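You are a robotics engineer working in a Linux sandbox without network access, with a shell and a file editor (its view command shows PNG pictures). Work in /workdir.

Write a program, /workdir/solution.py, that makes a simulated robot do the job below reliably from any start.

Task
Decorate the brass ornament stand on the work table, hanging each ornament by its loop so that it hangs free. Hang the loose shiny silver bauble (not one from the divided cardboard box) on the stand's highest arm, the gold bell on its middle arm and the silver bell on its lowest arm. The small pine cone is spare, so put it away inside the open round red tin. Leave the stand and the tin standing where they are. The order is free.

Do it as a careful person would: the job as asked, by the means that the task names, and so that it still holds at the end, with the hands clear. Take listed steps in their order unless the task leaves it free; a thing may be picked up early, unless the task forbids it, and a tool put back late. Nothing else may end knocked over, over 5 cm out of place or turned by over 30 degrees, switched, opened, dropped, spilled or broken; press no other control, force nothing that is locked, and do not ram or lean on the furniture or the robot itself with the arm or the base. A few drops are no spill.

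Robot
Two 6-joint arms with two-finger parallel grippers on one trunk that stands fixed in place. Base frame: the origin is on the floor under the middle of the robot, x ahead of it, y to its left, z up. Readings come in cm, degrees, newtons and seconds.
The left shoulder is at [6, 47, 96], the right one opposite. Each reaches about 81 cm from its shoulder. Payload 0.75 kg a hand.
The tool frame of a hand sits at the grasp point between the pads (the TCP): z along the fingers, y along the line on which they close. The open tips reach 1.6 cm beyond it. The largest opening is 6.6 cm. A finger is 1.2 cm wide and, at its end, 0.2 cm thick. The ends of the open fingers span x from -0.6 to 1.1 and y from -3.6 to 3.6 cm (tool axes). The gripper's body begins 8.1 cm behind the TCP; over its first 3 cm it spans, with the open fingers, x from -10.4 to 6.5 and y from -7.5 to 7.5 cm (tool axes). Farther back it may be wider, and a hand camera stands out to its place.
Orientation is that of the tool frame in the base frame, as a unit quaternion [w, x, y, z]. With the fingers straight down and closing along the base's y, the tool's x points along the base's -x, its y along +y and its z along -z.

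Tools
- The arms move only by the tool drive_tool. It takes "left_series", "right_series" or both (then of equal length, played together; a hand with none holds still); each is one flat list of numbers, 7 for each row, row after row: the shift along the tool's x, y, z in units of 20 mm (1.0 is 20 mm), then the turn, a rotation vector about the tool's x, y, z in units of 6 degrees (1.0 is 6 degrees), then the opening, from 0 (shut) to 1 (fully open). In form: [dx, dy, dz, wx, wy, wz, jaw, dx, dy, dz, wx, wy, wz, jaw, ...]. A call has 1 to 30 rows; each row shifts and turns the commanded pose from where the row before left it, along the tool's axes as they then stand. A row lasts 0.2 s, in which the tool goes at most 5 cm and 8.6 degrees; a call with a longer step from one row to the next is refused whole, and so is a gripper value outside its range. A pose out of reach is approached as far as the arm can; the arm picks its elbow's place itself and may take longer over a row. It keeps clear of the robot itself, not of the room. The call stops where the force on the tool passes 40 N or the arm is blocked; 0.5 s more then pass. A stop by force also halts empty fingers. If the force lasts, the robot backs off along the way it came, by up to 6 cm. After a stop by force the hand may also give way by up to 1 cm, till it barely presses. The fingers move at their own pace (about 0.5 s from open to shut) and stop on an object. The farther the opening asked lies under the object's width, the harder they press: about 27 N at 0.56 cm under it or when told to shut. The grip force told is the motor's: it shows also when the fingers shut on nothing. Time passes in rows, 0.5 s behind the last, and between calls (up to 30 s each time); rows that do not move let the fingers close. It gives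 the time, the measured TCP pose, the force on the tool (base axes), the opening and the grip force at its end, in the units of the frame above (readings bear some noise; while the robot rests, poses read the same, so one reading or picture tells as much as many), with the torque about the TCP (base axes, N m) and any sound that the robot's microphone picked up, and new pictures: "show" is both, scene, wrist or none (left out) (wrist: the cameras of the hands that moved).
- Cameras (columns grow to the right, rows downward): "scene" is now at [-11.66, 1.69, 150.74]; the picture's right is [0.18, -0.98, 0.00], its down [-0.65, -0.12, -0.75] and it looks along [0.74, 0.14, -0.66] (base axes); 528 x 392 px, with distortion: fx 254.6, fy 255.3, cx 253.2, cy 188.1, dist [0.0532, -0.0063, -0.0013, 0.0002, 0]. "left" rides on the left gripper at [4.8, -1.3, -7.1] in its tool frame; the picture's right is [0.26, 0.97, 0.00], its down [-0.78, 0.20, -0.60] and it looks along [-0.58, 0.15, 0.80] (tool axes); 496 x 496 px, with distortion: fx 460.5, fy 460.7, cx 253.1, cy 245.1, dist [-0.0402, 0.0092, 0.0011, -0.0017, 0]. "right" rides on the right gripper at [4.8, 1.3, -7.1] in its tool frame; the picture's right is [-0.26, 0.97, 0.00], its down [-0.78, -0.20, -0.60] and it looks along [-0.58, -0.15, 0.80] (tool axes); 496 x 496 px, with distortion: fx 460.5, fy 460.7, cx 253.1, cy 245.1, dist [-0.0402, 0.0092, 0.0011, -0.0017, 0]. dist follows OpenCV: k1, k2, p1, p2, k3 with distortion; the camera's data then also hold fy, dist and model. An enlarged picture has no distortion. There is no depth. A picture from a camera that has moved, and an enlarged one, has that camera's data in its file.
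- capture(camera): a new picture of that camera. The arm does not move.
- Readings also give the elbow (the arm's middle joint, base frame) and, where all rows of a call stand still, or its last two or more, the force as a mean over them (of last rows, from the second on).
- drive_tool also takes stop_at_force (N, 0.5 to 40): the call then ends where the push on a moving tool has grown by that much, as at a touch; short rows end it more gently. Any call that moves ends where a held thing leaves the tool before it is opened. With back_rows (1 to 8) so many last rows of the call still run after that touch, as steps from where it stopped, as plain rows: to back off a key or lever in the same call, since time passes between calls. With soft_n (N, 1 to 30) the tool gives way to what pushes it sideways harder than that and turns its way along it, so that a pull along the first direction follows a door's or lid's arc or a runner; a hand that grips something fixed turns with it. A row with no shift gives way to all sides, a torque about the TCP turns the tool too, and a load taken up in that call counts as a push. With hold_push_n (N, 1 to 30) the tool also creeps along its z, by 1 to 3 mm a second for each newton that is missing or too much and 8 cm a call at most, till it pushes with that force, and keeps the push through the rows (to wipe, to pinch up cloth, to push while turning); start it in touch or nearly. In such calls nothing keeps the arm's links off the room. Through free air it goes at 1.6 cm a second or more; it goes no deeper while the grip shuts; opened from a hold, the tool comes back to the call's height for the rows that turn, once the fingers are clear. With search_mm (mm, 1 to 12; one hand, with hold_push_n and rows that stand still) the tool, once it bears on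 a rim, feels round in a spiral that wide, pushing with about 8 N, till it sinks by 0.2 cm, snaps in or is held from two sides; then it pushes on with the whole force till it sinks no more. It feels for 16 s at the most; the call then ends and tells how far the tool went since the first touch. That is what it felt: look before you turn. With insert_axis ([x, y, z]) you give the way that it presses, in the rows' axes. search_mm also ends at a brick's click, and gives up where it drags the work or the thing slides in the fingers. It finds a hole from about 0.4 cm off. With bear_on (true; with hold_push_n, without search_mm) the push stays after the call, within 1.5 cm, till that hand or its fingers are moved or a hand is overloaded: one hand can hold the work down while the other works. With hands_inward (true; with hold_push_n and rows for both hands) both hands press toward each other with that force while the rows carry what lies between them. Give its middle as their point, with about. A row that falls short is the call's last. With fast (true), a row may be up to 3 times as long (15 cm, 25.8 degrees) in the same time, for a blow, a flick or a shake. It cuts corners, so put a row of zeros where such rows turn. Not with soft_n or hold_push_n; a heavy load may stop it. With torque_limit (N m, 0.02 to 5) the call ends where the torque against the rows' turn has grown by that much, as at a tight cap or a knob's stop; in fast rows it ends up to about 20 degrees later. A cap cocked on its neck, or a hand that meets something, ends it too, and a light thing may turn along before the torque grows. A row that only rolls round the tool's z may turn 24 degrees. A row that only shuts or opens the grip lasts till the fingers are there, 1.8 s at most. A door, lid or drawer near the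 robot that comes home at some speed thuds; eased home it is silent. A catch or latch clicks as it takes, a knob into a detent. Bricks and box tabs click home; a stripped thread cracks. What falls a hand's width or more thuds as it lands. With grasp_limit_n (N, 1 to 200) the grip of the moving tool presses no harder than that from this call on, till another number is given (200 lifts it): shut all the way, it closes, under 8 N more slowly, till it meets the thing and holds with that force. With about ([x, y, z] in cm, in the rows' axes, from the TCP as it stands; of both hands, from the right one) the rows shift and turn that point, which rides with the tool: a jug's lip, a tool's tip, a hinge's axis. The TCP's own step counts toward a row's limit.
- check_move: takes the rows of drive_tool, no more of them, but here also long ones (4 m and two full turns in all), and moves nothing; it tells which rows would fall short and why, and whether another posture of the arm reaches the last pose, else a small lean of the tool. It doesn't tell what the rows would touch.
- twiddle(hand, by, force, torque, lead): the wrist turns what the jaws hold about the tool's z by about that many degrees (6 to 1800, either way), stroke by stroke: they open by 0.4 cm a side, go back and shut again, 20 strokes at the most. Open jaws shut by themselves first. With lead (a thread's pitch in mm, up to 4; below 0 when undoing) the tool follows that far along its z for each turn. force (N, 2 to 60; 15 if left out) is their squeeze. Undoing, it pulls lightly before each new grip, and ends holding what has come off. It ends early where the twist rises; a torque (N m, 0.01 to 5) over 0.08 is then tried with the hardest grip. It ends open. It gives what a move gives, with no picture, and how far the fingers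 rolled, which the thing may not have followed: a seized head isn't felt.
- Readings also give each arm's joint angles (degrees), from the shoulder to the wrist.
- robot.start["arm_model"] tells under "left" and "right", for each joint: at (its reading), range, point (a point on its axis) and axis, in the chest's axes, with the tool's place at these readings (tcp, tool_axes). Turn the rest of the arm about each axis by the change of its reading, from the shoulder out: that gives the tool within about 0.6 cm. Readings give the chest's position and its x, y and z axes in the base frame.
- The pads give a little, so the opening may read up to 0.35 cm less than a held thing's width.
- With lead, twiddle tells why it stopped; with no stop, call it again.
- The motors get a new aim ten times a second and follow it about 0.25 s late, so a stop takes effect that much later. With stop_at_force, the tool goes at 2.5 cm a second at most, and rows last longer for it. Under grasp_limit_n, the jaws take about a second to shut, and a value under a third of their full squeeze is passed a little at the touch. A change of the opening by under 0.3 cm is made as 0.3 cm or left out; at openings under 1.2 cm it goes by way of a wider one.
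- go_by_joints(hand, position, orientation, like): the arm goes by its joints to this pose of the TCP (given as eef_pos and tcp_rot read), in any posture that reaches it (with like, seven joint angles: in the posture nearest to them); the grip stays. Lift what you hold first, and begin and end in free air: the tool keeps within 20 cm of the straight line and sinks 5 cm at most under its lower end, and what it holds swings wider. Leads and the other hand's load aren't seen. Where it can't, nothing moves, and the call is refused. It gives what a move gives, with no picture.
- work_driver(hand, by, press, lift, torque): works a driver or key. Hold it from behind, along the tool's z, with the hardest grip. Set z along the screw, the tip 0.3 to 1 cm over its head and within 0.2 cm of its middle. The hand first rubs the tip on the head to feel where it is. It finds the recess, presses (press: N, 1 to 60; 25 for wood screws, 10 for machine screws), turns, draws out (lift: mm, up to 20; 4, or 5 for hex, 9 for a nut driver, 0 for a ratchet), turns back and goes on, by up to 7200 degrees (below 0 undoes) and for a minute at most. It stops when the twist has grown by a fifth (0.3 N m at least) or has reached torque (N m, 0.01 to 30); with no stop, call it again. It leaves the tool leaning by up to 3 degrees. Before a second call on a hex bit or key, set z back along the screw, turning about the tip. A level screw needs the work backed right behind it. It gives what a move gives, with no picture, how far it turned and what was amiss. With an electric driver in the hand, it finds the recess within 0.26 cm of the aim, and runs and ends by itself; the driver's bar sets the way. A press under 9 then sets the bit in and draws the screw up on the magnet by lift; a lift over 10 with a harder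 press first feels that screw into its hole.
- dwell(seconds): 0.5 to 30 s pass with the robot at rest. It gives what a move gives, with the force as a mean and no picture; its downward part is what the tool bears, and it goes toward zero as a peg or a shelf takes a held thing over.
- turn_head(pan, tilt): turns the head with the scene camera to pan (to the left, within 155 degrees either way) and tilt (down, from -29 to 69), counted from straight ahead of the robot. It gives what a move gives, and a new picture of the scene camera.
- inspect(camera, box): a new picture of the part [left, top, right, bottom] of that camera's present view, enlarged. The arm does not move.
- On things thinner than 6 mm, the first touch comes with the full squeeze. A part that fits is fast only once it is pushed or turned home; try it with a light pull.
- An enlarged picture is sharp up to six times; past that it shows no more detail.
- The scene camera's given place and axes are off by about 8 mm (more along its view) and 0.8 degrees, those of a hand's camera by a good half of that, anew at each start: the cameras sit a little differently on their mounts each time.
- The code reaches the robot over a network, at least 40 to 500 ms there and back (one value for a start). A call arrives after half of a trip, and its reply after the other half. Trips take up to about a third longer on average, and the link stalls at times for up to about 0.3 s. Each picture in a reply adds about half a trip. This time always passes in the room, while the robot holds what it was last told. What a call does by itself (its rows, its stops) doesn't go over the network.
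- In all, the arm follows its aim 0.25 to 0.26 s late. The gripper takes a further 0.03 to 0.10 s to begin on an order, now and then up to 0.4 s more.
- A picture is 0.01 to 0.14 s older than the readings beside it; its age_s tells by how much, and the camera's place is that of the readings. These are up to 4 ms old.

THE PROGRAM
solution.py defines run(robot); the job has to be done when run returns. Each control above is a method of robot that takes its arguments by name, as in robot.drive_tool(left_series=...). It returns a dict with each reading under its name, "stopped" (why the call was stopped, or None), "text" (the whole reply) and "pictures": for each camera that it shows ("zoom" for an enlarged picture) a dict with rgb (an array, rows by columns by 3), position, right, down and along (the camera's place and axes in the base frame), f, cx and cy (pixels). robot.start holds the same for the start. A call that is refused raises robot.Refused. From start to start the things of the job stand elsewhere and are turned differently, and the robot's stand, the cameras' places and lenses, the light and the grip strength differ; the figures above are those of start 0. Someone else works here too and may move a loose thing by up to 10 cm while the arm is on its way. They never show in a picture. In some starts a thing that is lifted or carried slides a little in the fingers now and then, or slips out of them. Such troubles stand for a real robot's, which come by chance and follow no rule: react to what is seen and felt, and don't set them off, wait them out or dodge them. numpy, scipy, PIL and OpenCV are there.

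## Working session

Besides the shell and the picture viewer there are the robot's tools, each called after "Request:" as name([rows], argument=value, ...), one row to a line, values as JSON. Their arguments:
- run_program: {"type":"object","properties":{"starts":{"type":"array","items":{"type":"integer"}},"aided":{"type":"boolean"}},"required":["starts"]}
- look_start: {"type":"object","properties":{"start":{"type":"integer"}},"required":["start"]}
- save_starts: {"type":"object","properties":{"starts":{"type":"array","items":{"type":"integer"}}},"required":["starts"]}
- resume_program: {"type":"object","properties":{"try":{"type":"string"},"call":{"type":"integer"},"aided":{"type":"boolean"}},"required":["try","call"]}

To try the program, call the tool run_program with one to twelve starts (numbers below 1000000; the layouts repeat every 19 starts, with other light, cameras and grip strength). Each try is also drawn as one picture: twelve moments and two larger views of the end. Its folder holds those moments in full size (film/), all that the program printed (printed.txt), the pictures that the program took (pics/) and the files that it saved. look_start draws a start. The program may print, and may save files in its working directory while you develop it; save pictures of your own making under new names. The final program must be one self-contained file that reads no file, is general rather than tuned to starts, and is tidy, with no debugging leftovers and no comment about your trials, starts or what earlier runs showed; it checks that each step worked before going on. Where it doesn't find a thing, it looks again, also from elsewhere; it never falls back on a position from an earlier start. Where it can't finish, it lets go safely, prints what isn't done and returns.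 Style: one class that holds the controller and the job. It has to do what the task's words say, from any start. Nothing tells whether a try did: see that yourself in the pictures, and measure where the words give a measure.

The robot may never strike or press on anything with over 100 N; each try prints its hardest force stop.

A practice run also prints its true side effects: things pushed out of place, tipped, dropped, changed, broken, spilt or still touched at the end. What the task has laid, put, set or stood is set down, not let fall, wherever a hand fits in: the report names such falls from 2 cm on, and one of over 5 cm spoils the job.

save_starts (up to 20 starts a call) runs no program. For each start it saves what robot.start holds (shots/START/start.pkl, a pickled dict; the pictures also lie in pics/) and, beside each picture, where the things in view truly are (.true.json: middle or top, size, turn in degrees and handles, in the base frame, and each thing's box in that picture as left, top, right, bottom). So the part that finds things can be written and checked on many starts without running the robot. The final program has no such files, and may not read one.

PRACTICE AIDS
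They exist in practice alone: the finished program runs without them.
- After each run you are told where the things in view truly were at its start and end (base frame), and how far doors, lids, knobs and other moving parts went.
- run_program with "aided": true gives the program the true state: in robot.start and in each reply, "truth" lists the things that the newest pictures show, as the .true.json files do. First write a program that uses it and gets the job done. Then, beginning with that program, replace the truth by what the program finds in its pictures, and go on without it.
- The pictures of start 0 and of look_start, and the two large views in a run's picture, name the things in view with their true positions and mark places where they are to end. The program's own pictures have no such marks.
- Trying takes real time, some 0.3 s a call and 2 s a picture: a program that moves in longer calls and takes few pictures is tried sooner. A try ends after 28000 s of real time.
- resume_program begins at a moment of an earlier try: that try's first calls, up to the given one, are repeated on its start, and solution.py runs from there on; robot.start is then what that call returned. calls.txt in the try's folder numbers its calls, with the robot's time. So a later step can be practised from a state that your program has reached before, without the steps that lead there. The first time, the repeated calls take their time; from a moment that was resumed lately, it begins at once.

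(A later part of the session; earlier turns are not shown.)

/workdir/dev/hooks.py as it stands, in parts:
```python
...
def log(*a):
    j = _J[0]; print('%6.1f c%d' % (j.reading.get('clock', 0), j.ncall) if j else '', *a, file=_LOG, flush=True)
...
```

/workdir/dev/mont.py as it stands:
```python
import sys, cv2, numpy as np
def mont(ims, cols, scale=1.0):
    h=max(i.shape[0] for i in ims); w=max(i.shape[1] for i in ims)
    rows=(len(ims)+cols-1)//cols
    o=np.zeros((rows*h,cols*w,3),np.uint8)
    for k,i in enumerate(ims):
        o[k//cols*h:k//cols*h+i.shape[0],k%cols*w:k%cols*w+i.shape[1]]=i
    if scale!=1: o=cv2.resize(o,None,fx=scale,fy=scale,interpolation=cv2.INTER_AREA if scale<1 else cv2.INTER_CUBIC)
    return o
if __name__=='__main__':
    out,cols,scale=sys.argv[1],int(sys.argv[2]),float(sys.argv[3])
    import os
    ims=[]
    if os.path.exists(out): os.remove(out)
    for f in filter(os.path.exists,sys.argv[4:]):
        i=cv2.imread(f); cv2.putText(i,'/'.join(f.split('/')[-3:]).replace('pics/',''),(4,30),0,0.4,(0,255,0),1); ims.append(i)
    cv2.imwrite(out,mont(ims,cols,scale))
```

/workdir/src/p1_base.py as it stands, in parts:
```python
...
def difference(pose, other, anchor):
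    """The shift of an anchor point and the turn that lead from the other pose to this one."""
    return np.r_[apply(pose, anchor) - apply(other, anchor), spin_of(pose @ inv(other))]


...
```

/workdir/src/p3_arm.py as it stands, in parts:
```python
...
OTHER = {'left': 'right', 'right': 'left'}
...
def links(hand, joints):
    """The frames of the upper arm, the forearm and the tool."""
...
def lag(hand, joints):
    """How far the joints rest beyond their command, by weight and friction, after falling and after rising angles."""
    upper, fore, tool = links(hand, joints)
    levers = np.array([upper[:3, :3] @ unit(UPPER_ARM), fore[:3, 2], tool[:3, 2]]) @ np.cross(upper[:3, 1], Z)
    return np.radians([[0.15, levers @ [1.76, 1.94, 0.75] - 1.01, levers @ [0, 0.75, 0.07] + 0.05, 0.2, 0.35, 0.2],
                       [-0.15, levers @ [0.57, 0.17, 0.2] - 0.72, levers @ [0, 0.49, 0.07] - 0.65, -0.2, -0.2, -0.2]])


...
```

View /workdir/v/a.png

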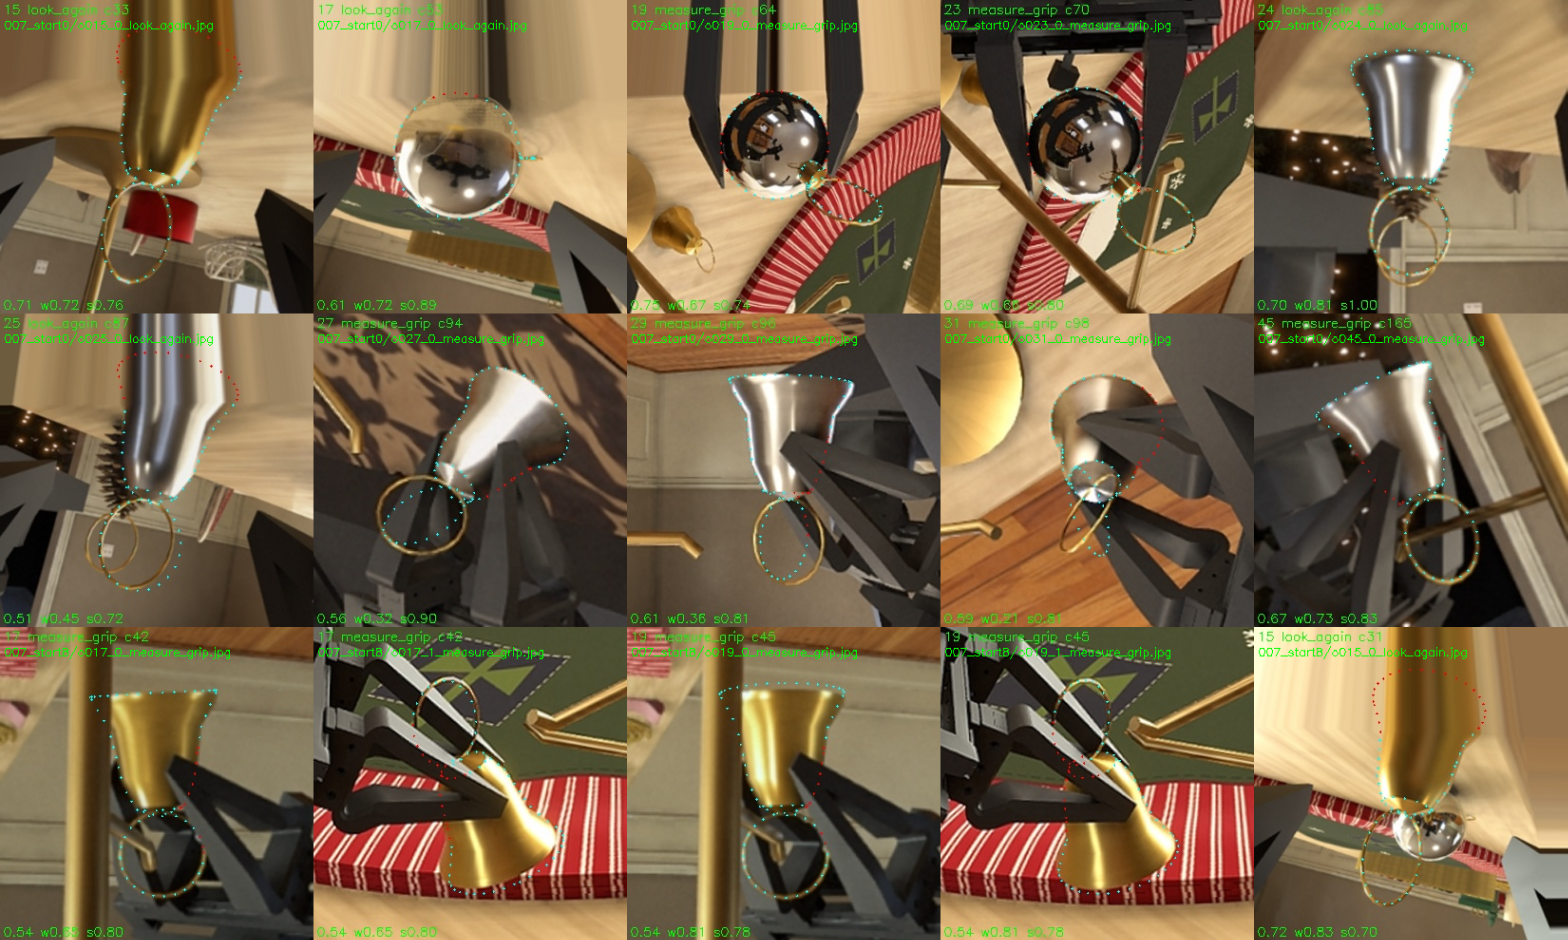

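```bash
cd /workdir; cat > dev/u3.py <<'E'
exec(open('dev/lib.py').read())
def jac(h,q):
    T=links(h,q)[2]; return np.column_stack([difference(links(h,q+1e-6*e)[2],T,0*Z)/1e-6 for e in np.eye(6)])*np.array([.01]*3+[1]*3)[:,None]
for s in(8,5,10,13):
  L=pickle.load(open(f'runs/006_start{s}/log.pkl','rb'))
  for h in OTHER:
    t=[];F=[]
    for l in L:
        if h+'_joint angles' in l and l['tag'].endswith(h):
            q=np.radians(np.array(l[h+'_joint angles'])[[0,1,3,4,5,6]]); t.append(jac(h,q).T@np.r_[l[h+'_wrist_force'],l[h+'_moment']]); F.append((np.degrees(q[2]),norm(l[h+'_wrist_force'])))
    t=np.array(t); F=np.array(F); print(s,h,np.percentile(t,10,0),np.percentile(t,90,0),'maxF',F[F[:,1].argmax()])
tau=np.array([.6,2.5,2.0,.3,.3,.3])
for q2 in(28,35,41,50,60,75,90):
    J=jac('left',np.radians([16,52,q2,66,66,-75])); W=np.linalg.inv(J.T); print(q2,max(norm((W@(tau*s))[:3]) for s in product((-1,1),repeat=6)).round(), norm(W[:3],axis=0))
for d in glob.glob('runs/007*'):
    R=[r for r in pickle.load(open(d+'/rec.pkl','rb')) if r['kind']=='follow']
    for h in OTHER:
        print(d,h)
        for j in range(6):
            o=[]
            for up in(0,1):
                e=[np.degrees(r['q']-r['cmd']-lag(h,r['q'])[up])[j] for r in R if r['hand']==h and r['rising'][j]==up and abs(r['goal']-r['start'])[j]>.03]
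                o.append('n%2d %5.2f+-%.2f'%(len(e),np.mean(e),np.std(e)) if e else '-')
            print('  ',j,o,end='' if j%2==0 else '\n')
E
timeout 100 python3 dev/u3.py
```

```text
8 left [-0.5  -2.48 -4.63 -0.52 -2.84 -0.06] [1.71 2.59 5.18 0.61 4.08 0.05] maxF [50.7  27.12]
8 right [-0.78 -2.65 -4.8  -0.48 -2.74 -0.06] [0.83 3.7  4.78 0.42 3.61 0.07] maxF [28.5  24.42]
5 left [-1.27 -1.24 -4.26 -0.52 -2.83 -0.07] [1.89 1.87 4.41 0.44 2.71 0.05] maxF [41.3  26.62]
5 right [-1.24 -1.56 -4.09 -1.   -2.5  -0.06] [2.36 2.51 5.03 0.52 2.97 0.05] maxF [58.   25.63]
10 left [-0.6  -2.49 -4.1  -0.48 -2.7  -0.06] [1.34 2.32 5.02 0.56 3.51 0.07] maxF [54.6  25.14]
10 right [-0.55 -2.39 -4.48 -0.38 -2.79 -0.06] [1.21 3.12 5.55 0.32 3.6  0.06] maxF [31.5  31.39]
13 left [-0.84 -2.34 -4.33 -0.5  -2.88 -0.07] [1.55 2.9  4.48 0.53 2.68 0.05] maxF [46.5  29.45]
13 right [-1.39 -1.86 -4.   -0.82 -2.43 -0.07] [2.19 1.67 4.29 0.5  2.9  0.06] maxF [57.6  22.46]
28 80.0 [ 1.76 11.32 22.62  4.74  4.96 11.57]
35 56.0 [ 1.75  8.11 16.02  3.39  3.72  8.3 ]
41 45.0 [ 1.75  6.58 12.85  2.74  3.16  6.76]
50 35.0 [1.77 5.22 9.94 2.17 2.68 5.38]
60 28.0 [1.81 4.35 7.99 1.84 2.37 4.49]
75 22.0 [1.95 3.64 6.25 1.75 2.08 3.78]
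90 19.0 [2.18 3.33 5.2  2.02 1.85 3.45]
runs/007_start8 left
   0 ['n 4 -0.13+-0.07', 'n 4  0.00+-0.15']   1 ['n 4  0.65+-0.16', 'n 7  0.56+-0.28']
   2 ['n 6 -0.21+-0.45', 'n 3 -0.03+-0.07']   3 ['n 5  0.05+-0.28', 'n 6  0.12+-0.34']
   4 ['n 5 -0.34+-0.16', 'n 4  0.14+-0.20']   5 ['n 6 -0.04+-0.26', 'n 4 -0.16+-0.35']
runs/007_start8 right
   0 ['n 1  0.31+-0.00', 'n 4  0.03+-0.08']   1 ['n 1  0.38+-0.00', 'n 4  0.44+-0.14']
   2 ['n 3  0.18+-0.08', 'n 2  0.29+-0.17']   3 ['n 1  0.34+-0.00', 'n 4 -0.07+-0.24']
   4 ['n 4 -0.17+-0.10', 'n 1 -0.24+-0.00']   5 ['n 3  0.09+-0.26', 'n 2  0.10+-0.13']
runs/007_start0 left
   0 ['n11 -0.07+-0.26', 'n11  0.07+-0.08']   1 ['n10  0.59+-0.26', 'n21  0.28+-0.14']
   2 ['n18  0.22+-0.25', 'n 9  0.21+-0.20']   3 ['n10 -0.05+-0.32', 'n16  0.04+-0.36']
   4 ['n14 -0.25+-0.22', 'n11  0.04+-0.17']   5 ['n14 -0.07+-0.29', 'n13 -0.11+-0.31']
runs/007_start0 right
   0 ['n17 -0.66+-0.76', 'n10 -0.19+-0.13']   1 ['n11  0.16+-0.15', 'n19 -0.10+-0.33']
   2 ['n16  0.16+-0.42', 'n13  0.33+-0.30']   3 ['n14  0.19+-0.58', 'n14  0.29+-0.51']
   4 ['n16 -0.22+-0.37', 'n11 -0.06+-0.20']   5 ['n12 -0.27+-0.45', 'n15 -0.18+-0.52']
```

```bash
cd /workdir && ls -la . src dev runs && cat src/p1_base.py src/p2_shapes.py
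```

```text
.:
total 108
drwxr-xr-x 10 agent agent  4096 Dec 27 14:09 .
drwxr-xr-x 22 root  root   4096 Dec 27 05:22 ..
drwxr-xr-x  2 agent agent  4096 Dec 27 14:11 __pycache__
drwxr-xr-x  2 agent agent  4096 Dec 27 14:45 dev
drwxr-xr-x  2 agent agent  4096 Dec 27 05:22 pics
drwxr-xr-x 17 agent agent  4096 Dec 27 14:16 runs
drwxr-xr-x 21 agent agent  4096 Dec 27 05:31 shots
-rw-r--r--  1 agent agent 67065 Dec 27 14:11 solution.py
drwxr-xr-x  2 agent agent  4096 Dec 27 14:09 src
drwxr-xr-x  3 agent agent  4096 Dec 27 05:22 start0
drwxr-xr-x  2 agent agent  4096 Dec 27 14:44 v

dev:
total 172
drwxr-xr-x  2 agent agent  4096 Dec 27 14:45 .
drwxr-xr-x 10 agent agent  4096 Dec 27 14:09 ..
-rw-r--r--  1 agent agent  1022 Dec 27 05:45 an2.py
-rw-r--r--  1 agent agent  2134 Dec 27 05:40 ba1.py
-rwxr-xr-x  1 agent agent   166 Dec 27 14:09 build.sh
-rw-r--r--  1 agent agent  2691 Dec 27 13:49 common.py
-rw-r--r--  1 agent agent   265 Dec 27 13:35 dog.py
-rw-r--r--  1 agent agent   884 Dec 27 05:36 exp1.py
-rw-r--r--  1 agent agent   582 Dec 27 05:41 exp2.py
-rw-r--r--  1 agent agent  2217 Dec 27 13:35 exp3.py
-rw-r--r--  1 agent agent   574 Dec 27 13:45 head.py
-rw-r--r--  1 agent agent  6191 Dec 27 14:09 hooks.py
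-rw-r--r--  1 agent agent  4193 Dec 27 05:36 kin0.py
-rw-r--r--  1 agent agent  4439 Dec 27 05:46 kin1.py
-rw-r--r--  1 agent agent 22411 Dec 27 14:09 layouts.json
-rw-r--r--  1 agent agent  1425 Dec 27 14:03 lib.py
-rw-r--r--  1 agent agent  1710 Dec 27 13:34 mock.py
-rw-r--r--  1 agent agent  3221 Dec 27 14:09 mock2.py
-rw-r--r--  1 agent agent   818 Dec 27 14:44 mont.py
-rw-r--r--  1 agent agent  3120 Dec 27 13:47 t1.py
-rw-r--r--  1 agent agent  1294 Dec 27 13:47 t2.py
-rw-r--r--  1 agent agent  1681 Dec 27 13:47 t3.py
-rw-r--r--  1 agent agent   774 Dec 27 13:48 t4.py
-rw-r--r--  1 agent agent  2245 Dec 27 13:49 t5.py
-rw-r--r--  1 agent agent  2758 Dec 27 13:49 t6.py
-rw-r--r--  1 agent agent  2607 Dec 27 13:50 t7.py
-rw-r--r--  1 agent agent  1499 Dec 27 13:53 t8.py
-rw-r--r--  1 agent agent   802 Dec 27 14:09 truthsurvey.py
-rw-r--r--  1 agent agent  1096 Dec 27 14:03 u1.py
-rw-r--r--  1 agent agent   890 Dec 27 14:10 u2.py
-rw-r--r--  1 agent agent  1446 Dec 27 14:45 u3.py
-rw-r--r--  1 agent agent 13649 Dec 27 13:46 vis.py

runs:
total 68
drwxr-xr-x 17 agent agent 4096 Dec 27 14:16 .
drwxr-xr-x 10 agent agent 4096 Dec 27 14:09 ..
drwxr-xr-x  4 agent agent 4096 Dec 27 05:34 002_start8
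drwxr-xr-x  4 agent agent 4096 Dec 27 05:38 003_start8
drwxr-xr-x  4 agent agent 4096 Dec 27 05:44 004_start5
drwxr-xr-x  4 agent agent 4096 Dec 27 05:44 004_start7
drwxr-xr-x  4 agent agent 4096 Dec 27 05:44 004_start8
drwxr-xr-x  4 agent agent 4096 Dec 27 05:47 005_start1
drwxr-xr-x  4 agent agent 4096 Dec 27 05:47 005_start10
drwxr-xr-x  4 agent agent 4096 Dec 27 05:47 005_start13
drwxr-xr-x  4 agent agent 4096 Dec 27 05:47 005_start8
drwxr-xr-x  4 agent agent 4096 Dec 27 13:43 006_start10
drwxr-xr-x  4 agent agent 4096 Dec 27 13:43 006_start13
drwxr-xr-x  4 agent agent 4096 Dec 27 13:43 006_start5
drwxr-xr-x  4 agent agent 4096 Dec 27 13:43 006_start8
drwxr-xr-x  4 agent agent 4096 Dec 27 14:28 007_start0
drwxr-xr-x  4 agent agent 4096 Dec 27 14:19 007_start8

src:
total 88
drwxr-xr-x  2 agent agent  4096 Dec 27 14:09 .
drwxr-xr-x 10 agent agent  4096 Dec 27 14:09 ..
-rw-r--r--  1 agent agent  2359 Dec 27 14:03 p1_base.py
-rw-r--r--  1 agent agent  4813 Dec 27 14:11 p2_shapes.py
-rw-r--r--  1 agent agent  6122 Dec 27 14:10 p3_arm.py
-rw-r--r--  1 agent agent 13314 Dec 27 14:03 p4_vis.py
-rw-r--r--  1 agent agent 16899 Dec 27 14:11 p5_job.py
-rw-r--r--  1 agent agent   119 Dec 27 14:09 p6_find.py
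-rw-r--r--  1 agent agent 16446 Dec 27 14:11 p7_job.py
"""Hangs three ornaments on the brass stand and puts the spare pine cone into the tin.

Things are found by fitting their outlines to pictures. Pictures of the stand and of the fingers also
calibrate the arms and cameras. One hand carries, while the other hand's camera watches the loop.
Lengths are in cm, angles in radians, and poses are 4 x 4 frames in the robot's base frame.
"""
from itertools import product
from types import SimpleNamespace as Data

import cv2
import numpy as np
from numpy.linalg import inv, norm
from scipy.spatial.transform import Rotation

X, Y, Z = np.eye(3)
DEGREE = np.pi / 180


# ---------------------------------------------------------------- frames

def unit(vector):
    return vector / norm(vector, axis=-1, keepdims=True)


def frame(place=(0, 0, 0), spin=(0, 0, 0)):
    """Frames from places and rotation vectors."""
    place, spin = np.broadcast_arrays(np.asarray(place, float), np.asarray(spin, float))
    pose = np.zeros(place.shape[:-1] + (4, 4))
    pose[..., :3, :3] = Rotation.from_rotvec(np.array(spin).reshape(-1, 3)).as_matrix().reshape(place.shape + (3,))
    pose[..., :3, 3], pose[..., 3, 3] = place, 1
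    return pose


def from_axes(place, *axes):
    pose = frame(place)
    pose[..., :3, :3] = np.stack(axes, -1)
    return pose


def about(axis, angle):
    return frame(spin=np.multiply.outer(angle, axis))


def around(pivot, spin):
    return frame(pivot, spin) @ frame(-pivot)


def place_of(pose):
    return pose[..., :3, 3]


def spin_of(pose):
    return Rotation.from_matrix(pose[..., :3, :3]).as_rotvec()


def apply(pose, points):
    return points @ np.swapaxes(pose[..., :3, :3], -1, -2) + place_of(pose)


def difference(pose, other, anchor):
    """The shift of an anchor point and the turn that lead from the other pose to this one."""
    return np.r_[apply(pose, anchor) - apply(other, anchor), spin_of(pose @ inv(other))]


def grid(*ranges):
    return np.array(list(product(*ranges)), float).T


def circle(count):
    angle = np.arange(count) * 2 * np.pi / count
    return np.column_stack([np.cos(angle), np.sin(angle), 0 * angle])


def balls(centres, radius):
    centres = np.reshape(centres, (-1, 3))
    return np.column_stack([centres, np.broadcast_to(radius, len(centres))])


def carried(pose, spheres):
    return balls(apply(pose, spheres[:, :3]), spheres[:, 3])


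# ---------------------------------------------------------------- the things

TABLE_HEIGHT = 76.0
LOOP_RADIUS, WIRE_RADIUS = 1.88, 0.08
ROD_RADIUS, ROD_LENGTH, ROD_TIP = 0.25, 10.0, np.array([10.8, 0, 0.8])
ARMS = {'highest': frame(33 * Z), 'middle': frame(26 * Z, -65 * DEGREE * Z), 'lowest': frame(20 * Z, 65 * DEGREE * Z)}
RING = circle(48)[:, [0, 2, 1]]


def make_shape(profile, middle, size, solid=None, creases=(), rods=(), loop=None, ball=None, pitch=0.25, **more):
    """A turned body (radius and height pairs, from the foot up) with straight rods, a wire loop or a ball.

    All of it lies within `size` of the height `middle` on its axis; `solid` holds spheres that stand for it."""
    points, tangents, radii = [np.zeros((0, 3))], [np.zeros((0, 3))], [np.zeros(0)]
    for start, end, radius, gap in rods:
        count = max(2, round(norm(end - start) / gap))
        points.append(start + np.outer((np.arange(count) + 0.5) / count, end - start))
        tangents.append(np.tile(unit(end - start), (count, 1)))
        radii.append(np.full(count, radius))
    if loop:
        points.append(loop * Z + LOOP_RADIUS * RING)
        tangents.append(np.cross(RING, Y))
        radii.append(np.full(len(RING), WIRE_RADIUS))
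    return Data(profile=np.array(profile, float), middle=middle * Z, size=size, solid=solid, creases=creases, loop=loop,
                ball=ball, pitch=pitch, wires=(np.vstack(points), np.vstack(tangents), np.concatenate(radii)), **more)


def make_stand():
    rods = [(3.3 * Z, 35.9 * Z, 0.55, 1.0)]
    solid = [balls(np.linspace(3 * Z, 38 * Z, 24), 0.9), balls(6.5 * circle(18) + 0.2 * Z, 1.1),
             balls(3.6 * circle(7) - 0.5 * Z, 2.3)]
    for arm in ARMS.values():
        root, bend, tip = apply(arm, np.array([0.9 * X, ROD_LENGTH * X, ROD_TIP]))
        rods += [(root, bend, ROD_RADIUS, 0.5), (bend, tip, ROD_RADIUS, 0.3)]
        solid.append(balls([*np.linspace(root, bend, 8), tip], 0.45))
    profile = [(0, 0), (7.5, 0), (7.5, 0.8), (1.6, 1.8), (0.55, 3), (0, 3.01), (0, 36.09), (0.55, 36.1), (1, 37.1),
               (0, 38.5)]
    return make_shape(profile, 20, 22, np.vstack(solid), (2,), rods, pitch=0.5)


def make_fingers(opening):
    """The edges of both fingertips that a hand's camera sees, in the tool frame."""
    inner, outer = np.array([-0.17, opening / 2, 1.6]), np.array([0.82, opening / 2, 1.6])
    ridge = outer + 0.16 * Y
    edges = [(inner, outer, 0.06), (inner, inner + [-1.21, 0.33, -3.5], 0.15), (ridge, ridge + [0.41, 0.85, -2], 0.08)]
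    return make_shape([(0, 0), (0, 0.01)], 1.0, 4.5,
                      rods=[(a * side, b * side, 0, gap) for a, b, gap in edges for side in ([1, 1, 1], [1, -1, 1])])


def upright(count):
    return about(Z, np.arange(count) * np.pi / count)


def lying(height, tilt, rolls):
    heading, roll = grid(np.arange(0, 360, 22.5), rolls) * DEGREE
    return frame(height * Z) @ about(Z, heading) @ about(X, tilt * DEGREE) @ about(Z, roll)


def grasps(height, depth, pitches, rolls, best_pitch):
    """Tool poses in a thing's own frame that hold it at a height on its axis, `depth` beyond the TCP."""
    bearing, pitch, roll = grid(range(0, 360, 12), pitches, rolls)
    poses = (frame(height * Z) @ about(Z, bearing * DEGREE) @ about(Y, (90 + pitch) * DEGREE)
             @ about(Z, roll * DEGREE) @ frame([-0.25, 0, -depth]))
    return Data(poses=poses, costs=((pitch - best_pitch) / 45) ** 2)


STAND = make_stand()
BELL = make_shape([(0, 0), (2.8, 0), (2.06, 1.44), (1.82, 2.6), (1.59, 3.97), (1.09, 5.05), (0, 5.5)], 4.0, 5.5,
                  balls([0.6 * Z, 3.5 * Z], [2.8, 2.0]), (5,), loop=7.24, density=18, widths=(2.4, 5.2),
                  rests=[upright(8), lying(2.72, 102, (0, 45, 90, 135))],
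                  grasps=grasps(3.6, 0.4, range(-50, 66, 8), (0, 180), 25))
BAUBLE = make_shape([(0, 2.9), (0.57, 2.9), (0.57, 3.72), (0, 3.72)], 1.0, 6.6, balls(0 * Z, 3.0), (2,), loop=5.6,
                    ball=3.0, density=18, widths=(5.2, 6.3), rests=[lying(3.0, 113, (0,))],
                    grasps=grasps(0, 0.4, range(-60, 61, 10), range(0, 360, 15), 0))
CONE = make_shape([(0, 0), (1, 0), (2, 1), (2.25, 2.2), (2, 3.7), (1.2, 5.2), (0.5, 6.2), (0, 6.2)], 4.0, 6.0,
                  balls([2.2 * Z, 4.4 * Z], [2.5, 1.8]), loop=8.0, density=6, widths=(2.4, 5.6),
                  rests=[upright(8), lying(2.7, 100, (0, 60, 120))],
                  grasps=grasps(3.9, 0.7, range(-60, 71, 10), (0, 180), 40))
TIN = make_shape([(0, 0), (5.2, 0), (5.2, 5.5), (0, 5.5)], 2.75, 6.0,
                 balls([5.7 * circle(30) + height * Z for height in (2.8, 5.0)], 0.5), (2,), pitch=0.4, density=12,
                 rests=[upright(1)])


def solid_loop(shape):
    return balls(shape.loop * Z + LOOP_RADIUS * RING[::4], 0.3) if shape.loop else np.zeros((0, 4))
```

```bash
cd /workdir && cat src/p3_arm.py src/p4_vis.py
```

```text
# ---------------------------------------------------------------- the arms

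OTHER = {'left': 'right', 'right': 'left'}
SIDE = {'left': -1, 'right': 1}
UPPER_ARM, FOREARM, HAND_LENGTH, FULL_OPENING = np.array([5.95, 0, 30]), 30.0, 20.0, 6.6
UPPER_ARM_SLANT = np.arctan2(UPPER_ARM[0], UPPER_ARM[2])
LOWEST, HIGHEST = np.radians([[-170, -98, 24, -168, 14, -168], [170, 66, 160, 168, 120, 168]])
PARKED = np.radians([-25, -25, 85, 0, 95, 0])
TRUNK = balls(np.linspace([4, -60, 74], [4, 60, 74], 13), 14)


def shoulder(hand):
    return np.array([6.0, -47.0 * SIDE[hand], 96.0])


def links(hand, joints):
    """The frames of the upper arm, the forearm and the tool."""
    angles = np.moveaxis(joints * [SIDE[hand], 1, 1, SIDE[hand], 1, SIDE[hand]], -1, 0)
    upper = frame(shoulder(hand)) @ about(Z, angles[0]) @ about(Y, angles[1])
    fore = upper @ frame(UPPER_ARM) @ about(Y, angles[2])
    wrist = fore @ frame(FOREARM * Z) @ about(Z, angles[3]) @ about(Y, angles[4]) @ about(Z, angles[5])
    return upper, fore, wrist @ frame(HAND_LENGTH * Z)


def solve(hand, tool):
    """The joint angles for tool poses, elbow up; out of reach, the elbow comes out straight."""
    wrist = apply(tool, -HAND_LENGTH * Z) - shoulder(hand)
    span, upper = norm(wrist, axis=-1), norm(UPPER_ARM)
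    bend = np.arccos(np.clip((span ** 2 - upper ** 2 - FOREARM ** 2) / (2 * upper * FOREARM), -1, 1))
    waist = np.arctan2(wrist[..., 1], wrist[..., 0])
    lean = np.arccos(wrist[..., 2] / span) - np.arctan2(FOREARM * np.sin(bend), upper + FOREARM * np.cos(bend))
    rest = about(Y, -lean - bend) @ about(Z, -waist) @ tool
    return np.stack([SIDE[hand] * waist, lean - UPPER_ARM_SLANT, bend + UPPER_ARM_SLANT,
                     SIDE[hand] * np.arctan2(rest[..., 1, 2], rest[..., 0, 2]),
                     np.arccos(np.clip(rest[..., 2, 2], -1, 1)),
                     SIDE[hand] * np.arctan2(rest[..., 2, 1], -rest[..., 2, 0])], -1)


def strain(joints):
    """A cost that grows towards the ends of the joints' ranges and is infinite beyond them."""
    room = np.minimum(joints - LOWEST, HIGHEST - joints) / (15 * DEGREE)
    return np.where((room > 0).all(-1), 2 * (np.maximum(1 - room, 0) ** 2).sum(-1), np.inf)


def lag(hand, joints):
    """How far the joints rest beyond their command, by weight and friction, after falling and after rising angles."""
    upper, fore, tool = links(hand, joints)
    levers = np.array([upper[:3, :3] @ unit(UPPER_ARM), fore[:3, 2], tool[:3, 2]]) @ np.cross(upper[:3, 1], Z)
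    return np.radians([[0.15, levers @ [1.76, 1.94, 0.75] - 1.01, levers @ [0, 0.75, 0.07] + 0.05, 0.2, 0.35, 0.2],
                       [-0.15, levers @ [0.57, 0.17, 0.2] - 0.72, levers @ [0, 0.49, 0.07] - 0.65, -0.2, -0.2, -0.2]])


def arm_boxes(hand, joints, opening, load=()):
    """An arm as rounded boxes (frames, half sizes, radii), with spheres in the tool frame as its load."""
    upper, fore, tool = links(hand, joints)
    parts = [([0, 0, -10.3], [3, 7.5, 2.2], 0), ([-6.6, 0, -11], [4.6, 2.6, 3], 0), ([0, 0, -17.5], [3.2, 3.2, 5.5], 0),
             ([4.35, 1.3 * SIDE[hand], -8.9], [2.35, 2, 2.1], 0)]
    for (near, far), side in product([(0, 1.5), (1.5, 3.2), (3.2, 5.5), (5.5, 9.7)], (-1, 1)):
        depth = 0.25 * near + 0.75 * far
        low = np.array([-0.17 - 0.345 * depth, opening / 2 + 0.095 * near, 1.6 - far])
        high = np.array([0.82 + 0.205 * depth, opening / 2 + min(0.16 + 0.425 * depth, 2.6), 1.6 - near])
        parts.append(((low + high) / 2 * [1, side, 1], (high - low) / 2, 0))
    parts += [(sphere[:3], [0, 0, 0], sphere[3]) for sphere in load]
    centres, halves, radii = zip(*parts)
    limbs = np.stack([upper @ frame(0.75 * UPPER_ARM, UPPER_ARM_SLANT * Y), fore @ frame(FOREARM / 2 * Z)], -3)
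    return Data(frames=np.concatenate([limbs, tool[..., None, :, :] @ frame(centres)], -3),
                halves=np.vstack([7.5 * Z, 15 * Z, halves]), radii=np.r_[4.5, 4, radii])


def arm_balls(hand, joints):
    """Generous spheres round an arm, for the other one to keep away from."""
    upper, fore, tool = links(hand, joints)
    hand_points = np.array([[0, 0, -15], [0, 5, -10], [0, -5, -10], [-7, 0, -11], [4, 0, -9], [0, 0, -2]])
    return balls(np.vstack([np.linspace(place_of(upper), place_of(fore), 4), apply(tool, hand_points),
                            np.linspace(place_of(fore), apply(fore, FOREARM * Z), 5)[1:]]), 7.5)


def clearance(boxes, spheres, floor):
    """The least distance from each set of boxes to the spheres and the table top."""
    axes, places = boxes.frames[..., :3, :3].astype(np.float32), place_of(boxes.frames).astype(np.float32)
    outside = np.abs(spheres[:, :3].astype(np.float32) @ axes - places[..., None, :] @ axes)
    outside = np.maximum(outside - boxes.halves[:, None].astype(np.float32), 0)
    gaps = np.sqrt(np.einsum('...i,...i', outside, outside)) - spheres[:, 3].astype(np.float32)
    heights = places[..., 2] - (np.abs(axes[..., 2, :]) * boxes.halves).sum(-1) - floor
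    return (np.minimum(gaps.min(-1), heights) - boxes.radii).min(-1)


def hidden(eyes, points, boxes):
    """Whether one of the boxes lies between an eye and a point."""
    back, halves = inv(boxes.frames), boxes.halves + boxes.radii[:, None] + 0.15
    start, end = (np.einsum('bij,...j->...bi', back[:, :3, :3], ends) + place_of(back) for ends in (eyes, points))
    low, high = ((side * halves - start) / (end - start + 1e-9) for side in (-1, 1))
    enter, leave = np.minimum(low, high).max(-1), np.maximum(low, high).min(-1)
    return ((enter < leave) & (enter > 0) & (enter < 1)).any(-1)


def cubes(spheres):
    return Data(frames=frame(spheres[:, :3]), halves=0 * spheres[:, :3], radii=spheres[:, 3])


def joined(*sets):
    return Data(**{key: np.concatenate([vars(boxes)[key] for boxes in sets]) for key in vars(sets[0])})


def resampled(path, lengths, shares):
    """The rows of a path at shares of its length; `lengths` are those of its legs."""
    travelled = np.r_[0, np.cumsum(lengths + 1e-9)]
    return np.column_stack([np.interp(shares * travelled[-1], travelled, column) for column in path.T])


# ---------------------------------------------------------------- pictures

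OPPONENT = np.array([[1 / 3, 0.7, -0.4], [1 / 3, 0, 0.8], [1 / 3, -0.7, -0.4]], np.float32)
CONTRAST = 0.03


def make_view(picture):
    """A picture as a pinhole view, whose pose has the axes right, down and along."""
    rgb = np.ascontiguousarray(picture['rgb'], np.uint8)
    f, cx, cy = picture['f'], picture['cx'], picture['cy']
    if 'dist' in picture:
        lens, ideal = (np.array([[f, 0, cx], [0, fy, cy], [0, 0, 1]]) for fy in (picture['fy'], f))
        maps = cv2.initUndistortRectifyMap(lens, np.array(picture['dist'], float), None, ideal, rgb.shape[1::-1],
                                           cv2.CV_32FC1)
        rgb = cv2.remap(rgb, *maps, cv2.INTER_CUBIC, borderMode=cv2.BORDER_REPLICATE)
    pose = from_axes(picture['position'], picture['right'], picture['down'], picture['along'])
    return Data(rgb=rgb, pose=frame(place_of(pose), spin_of(pose)), f=f, centre=np.array([cx, cy]), boxes=None)


def project(view, points):
    local = apply(inv(view.pose), points)
    return view.centre + view.f * local[..., :2] / np.maximum(local[..., 2:], 1.0)


def ray(view, pixel):
    return unit(view.pose[:3, :3] @ np.r_[pixel - view.centre, view.f])


def in_sight(view, points):
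    pixels = project(view, points)
    inside = ((pixels > 3) & (pixels < np.array(view.rgb.shape[1::-1]) - 4)).all(-1)
    return inside if view.boxes is None else inside & ~hidden(place_of(view.pose), points, view.boxes)


def patch(view, middle, radius, density):
    """The part of a view round a place, turned to face it and scaled to `density` pixels a cm there."""
    eye = place_of(view.pose)
    along = unit(middle - eye)
    right = unit(np.cross(view.pose[:3, 1], along))
    pose = from_axes(eye, right, np.cross(along, right), along)
    f, half = density * norm(middle - eye), int(radius * density)
    source = np.array([[view.f, 0, view.centre[0]], [0, view.f, view.centre[1]], [0, 0, 1]])
    warp = source @ (inv(view.pose) @ pose)[:3, :3] @ inv([[f, 0, half], [0, f, half], [0, 0, 1]])
    image = view.rgb.astype(np.float32)
    if view.f > f:
        image = cv2.GaussianBlur(image, (0, 0), 0.4 * view.f / f)
    size, back = (2 * half + 1,) * 2, cv2.WARP_INVERSE_MAP
    rgb = cv2.warpPerspective(image, warp, size, flags=cv2.INTER_LINEAR | back, borderMode=cv2.BORDER_REPLICATE)
    clear = cv2.warpPerspective(np.ones(image.shape[:2], np.uint8), warp, size, flags=cv2.INTER_NEAREST | back)
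    return Data(rgb=rgb, tones=cv2.GaussianBlur(np.log(rgb + 25) @ OPPONENT, (0, 0), 0.7), pose=pose, f=f, whole=view,
                centre=np.array([half, half], float), clear=cv2.erode(clear, np.ones((5, 5), np.uint8)), maps=None)


def sample(image, pixels):
    flat = np.asarray(pixels, np.float32).reshape(len(pixels), -1, 2)
    values = cv2.remap(image, flat, None, cv2.INTER_LINEAR, borderMode=cv2.BORDER_REPLICATE)
    return values.reshape(pixels.shape[:-1] + image.shape[2:])


# ---------------------------------------------------------------- outlines

def outline(shape, eye):
    """Points, tangents and rod radii (0 at a plain edge) of what an eye sees of a shape, in the shape's frame."""
    bearing, distance = np.arctan2(eye[1], eye[0]), np.hypot(eye[0], eye[1]) + 1e-6
    profile, sides = shape.profile, np.diff(shape.profile, axis=0)
    normals = unit(sides[:, ::-1] * [1, -1])
    facing = normals[:, 0] * profile[:-1, 0] - normals[:, 1] * (eye[2] - profile[:-1, 1])
    limits = np.arccos(np.clip(facing / (np.maximum(normals[:, 0], 1e-6) * distance), -1, 1))
    points, tangents = [], []
    for start, side, limit in zip(profile, sides, limits):
        count = round(norm(side) / shape.pitch)
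        if 0 < limit < np.pi and count and start[0] + side[0] / 2 > 0.1:
            along = start + np.outer((np.arange(count) + 0.5) / count, side)
            for angle in (bearing - limit, bearing + limit):
                spread = np.array([[np.cos(angle), np.sin(angle), 0], Z])
                points.append(along @ spread)
                tangents.append(np.tile(unit(side) @ spread, (count, 1)))
    for index, (radius, height) in enumerate(profile[1:-1], 1):
        low, high = sorted(limits[index - 1:index + 1])
        low = 0 if index in shape.creases else low
        convex = sides[index - 1, 0] * sides[index, 1] > sides[index - 1, 1] * sides[index, 0]
        count = round((high - low) * radius / shape.pitch) if convex else 0
        angle = low + (np.arange(count) + 0.5) / max(count, 1) * (high - low)
        angle = bearing + np.r_[angle, -angle]
        points.append(np.column_stack([radius * np.cos(angle), radius * np.sin(angle), height + 0 * angle]))
        tangents.append(np.column_stack([-np.sin(angle), np.cos(angle), 0 * angle]))
    if shape.ball:
        towards, sine = unit(eye), min(shape.ball / norm(eye), 0.95)
        across = unit(np.cross(towards, [0.31, 0.52, 0.79]))
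        rim = circle(72) @ [across, np.cross(towards, across), towards]
        points.append(shape.ball * (sine * towards + np.sqrt(1 - sine ** 2) * rim))
        tangents.append(np.cross(towards, rim))
    points, tangents = np.vstack(points + [shape.wires[0]]), np.vstack(tangents + [shape.wires[1]])
    radii = np.r_[np.zeros(len(points) - len(shape.wires[2])), shape.wires[2]]
    sight = points[:, None] + unit(eye - points)[:, None] * np.linspace(0.4, 8, 20)[:, None]
    wall = np.interp(sight[..., 2], profile[:, 1], profile[:, 0], left=0, right=0)
    inside = (np.hypot(sight[..., 0], sight[..., 1]) < wall - 0.06) | (norm(sight, axis=-1) < (shape.ball or 0) - 0.06)
    seen = ~inside.any(1)
    return points[seen], tangents[seen], radii[seen]


def drawn(part, shape, pose):
    """The outline in a patch: points, pixels, unit normals, half widths (0 at a plain edge) and what is in sight."""
    eye = place_of(part.pose)
    points, tangents, radii = outline(shape, apply(inv(pose), eye))
    points, ahead = apply(pose, points), apply(pose, points + 0.05 * tangents)
    pixels = project(part, points)
    normals = unit(project(part, ahead) - pixels + 1e-9)[:, ::-1] * [1, -1]
    widths = radii * part.f / np.maximum((points - eye) @ part.pose[:3, 2], 1)
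    return points, pixels, normals, widths, in_sight(part.whole, points)


def edge_maps(part):
    """How clearly an edge of each of eight directions passes near each pixel; clutter counts nothing."""
    if part.maps is None:
        dx, dy = (cv2.Sobel(part.tones, cv2.CV_32F, *order, scale=1 / 8) for order in ((1, 0), (0, 1)))
        xx, xy, yy = (cv2.GaussianBlur((a * b).sum(-1), (0, 0), 0.8) for a, b in ((dx, dx), (dx, dy), (dy, dy)))
        total, maps = xx + yy, []
        gain = np.sqrt(total) / (np.sqrt(total) + CONTRAST) * part.clear
        for angle in np.arange(8) * np.pi / 4:
            agreement = ((xx - yy) * np.float32(np.cos(angle)) + 2 * xy * np.float32(np.sin(angle))) / (total + 1e-7)
            maps.append(cv2.dilate(gain * np.maximum(agreement, 0) ** 2, np.ones((3, 3), np.uint8)))
        mean = np.mean(maps, 0)
        part.maps = [cv2.GaussianBlur(layer - mean, (0, 0), 0.8) for layer in maps]
    return part.maps


def slide(part, shape, pose, reach):
    """Slides an outline over a patch by up to `reach` pixels; gives the best score and its pixel shift."""
    _, pixels, normals, widths, _ = drawn(part, shape, pose)
    thick = widths > 2
    flank = (widths * thick)[:, None] * normals
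    pixels, normals = np.vstack([pixels + flank, (pixels - flank)[thick]]), np.vstack([normals, normals[thick]])
    layers = np.round(np.arctan2(normals[:, 1], normals[:, 0]) * 8 / np.pi).astype(int) % 8
    maps, size = edge_maps(part), len(part.tones)
    total = np.zeros((2 * reach + 1,) * 2, np.float32)
    for (x, y), layer in zip(np.round(pixels).astype(int) - reach, layers):
        left, top, right, bottom = max(x, 0), max(y, 0), min(x + len(total), size), min(y + len(total), size)
        if left < right and top < bottom:
            total[top - y:bottom - y, left - x:right - x] += maps[layer][top:bottom, left:right]
    _, score, _, where = cv2.minMaxLoc(total)
    return score / max(len(pixels), 1), np.array(where, float) - reach


def edge_profiles(part, pixels, normals, widths, offsets):
    """The strength (0 to 1) of the expected edge, rod or wire at offsets along each normal."""
    across = normals[:, None, None]
    along = across[..., ::-1] * [1, -1] * np.array([-1.5, 0, 1.5])[:, None]

    def slope(shift):
        spots = pixels[:, None, None] + across * (offsets + shift[:, None])[:, :, None, None] + along
        return (sample(part.tones, spots + 0.6 * across) - sample(part.tones, spots - 0.6 * across)).mean(2) / 1.2

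    half = np.where(widths > 0, np.maximum(widths, 1.2), 0)
    near, far = slope(-half), slope(half)
    pair = np.sqrt(norm(near, axis=-1) * norm(far, axis=-1))
    ridge = np.sqrt(np.maximum(-(near * far).sum(-1), 0))
    strength = np.where(((widths > 0) & (widths < 2))[:, None], ridge, pair)
    return strength / (strength + CONTRAST)


def match_edges(part, shape, pose, reach):
    """For each outline point: its pixel distance to the nearest edge, that edge's strength, how the distance
    changes with the pose, whether it belongs to the loop and whether it is in sight."""
    points, pixels, normals, widths, visible = drawn(part, shape, pose)
    offsets = np.arange(-2 * reach - 1, 2 * reach + 1.1, 0.5)
    strength = edge_profiles(part, pixels, normals, widths, offsets)
    before, here, after = strength[:, :-2], strength[:, 1:-1], strength[:, 2:]
    peaks = here * ((here >= before) & (here > after))
    best = np.arange(len(points)), np.argmax(peaks * np.exp(-0.5 * (offsets[1:-1] / reach) ** 2), 1)
    bend = np.minimum(before[best] + after[best] - 2 * here[best], -1e-6)
    errors = offsets[1:-1][best[1]] + np.clip(0.25 * (before[best] - after[best]) / bend, -0.25, 0.25)
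    local = apply(inv(part.pose), points)
    depth = np.maximum(local[:, 2:], 1)
    slopes = np.hstack([normals, -(normals * local[:, :2]).sum(1, keepdims=True) / depth]) * part.f / depth
    slopes = slopes @ part.pose[:3, :3].T
    rows = np.hstack([slopes, np.cross(points - apply(pose, shape.middle), slopes)])
    return errors, peaks[best] * visible, rows, widths > 0, visible


def fit(parts, shape, pose, expected, deviations):
    """Draws a pose onto the edges in the patches, held to an expected one by six deviations (shift, turn).

    Gives the pose, its covariance, a score, the share of the outline that is in sight, and the shares of the
    outline and of the wires in sight that lie on edges."""
    weight = np.diag(np.asarray(deviations, float) ** -2)
    for reach in (6, 4, 3, 2, 1.5, 1.2, 1.2):
        matches = zip(*(match_edges(part, shape, pose, reach) for part in parts))
        errors, strength, rows, wire, visible = (np.concatenate(column) for column in matches)
        strayed, step = difference(pose, expected, shape.middle), np.zeros(6)
        for _ in range(4):
            weights = strength ** 2 / (1 + ((errors - rows @ step) / (0.45 * reach)) ** 2) ** 2
            normal = rows.T @ (rows * weights[:, None]) + weight
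            step = np.linalg.solve(normal, rows.T @ (weights * errors) - weight @ strayed)
        pose = frame(step[:3]) @ around(apply(pose, shape.middle), step[3:]) @ pose
    support = np.clip(strength * 2.5 - 0.5, 0, 1) * np.exp(-0.5 * (errors / 0.8) ** 2)
    return Data(pose=pose, covariance=inv(normal), parts=parts, shape=shape, seen=visible.mean(),
                share=support.sum() / (visible.sum() + 5), wire_share=support[wire].sum() / (visible[wire].sum() + 3),
                score=np.where(visible, support, 0.2).mean() - 0.004 * strayed @ weight @ strayed)


def candidates(view, shape, guesses, reach, density, resting):
    """Slides each guess over a view by up to `reach` cm; gives the resulting (score, pose) pairs, best first.

    Resting things keep their height; others swing round the eye, as they would if the camera were turned."""
    eye, middles = place_of(view.pose), apply(guesses, shape.middle)
    part = patch(view, middles.mean(0), shape.size + reach + norm(np.ptp(middles, axis=0)) / 2, density)
    found = []
    for guess, middle in zip(guesses, middles):
        score, shift = slide(part, shape, guess, round(reach * density))
        line = ray(part, project(part, middle) + shift)
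        if resting and line[2] < -0.15:
            found.append((score, frame(eye + line * (middle[2] - eye[2]) / line[2] - middle) @ guess))
        else:
            found.append((score, around(eye, np.cross(unit(middle - eye), line)) @ guess))
    return sorted(found, key=lambda pair: -pair[0])


def locate(views, shape, guesses, reach, density, deviations, expected=None, tries=4):
    """The best fit of a shape near the guesses. With no expected pose, it is taken to rest as they do."""
    fits = []
    for view in views:
        for _, pose in candidates(view, shape, guesses, reach, max(density / 2, 4), expected is None)[:tries]:
            parts = [patch(each, apply(pose, shape.middle), shape.size + 1.5, density) for each in views]
            fits.append(fit(parts, shape, pose, pose if expected is None else expected, deviations))
    return max(fits, key=lambda result: result.score)
```

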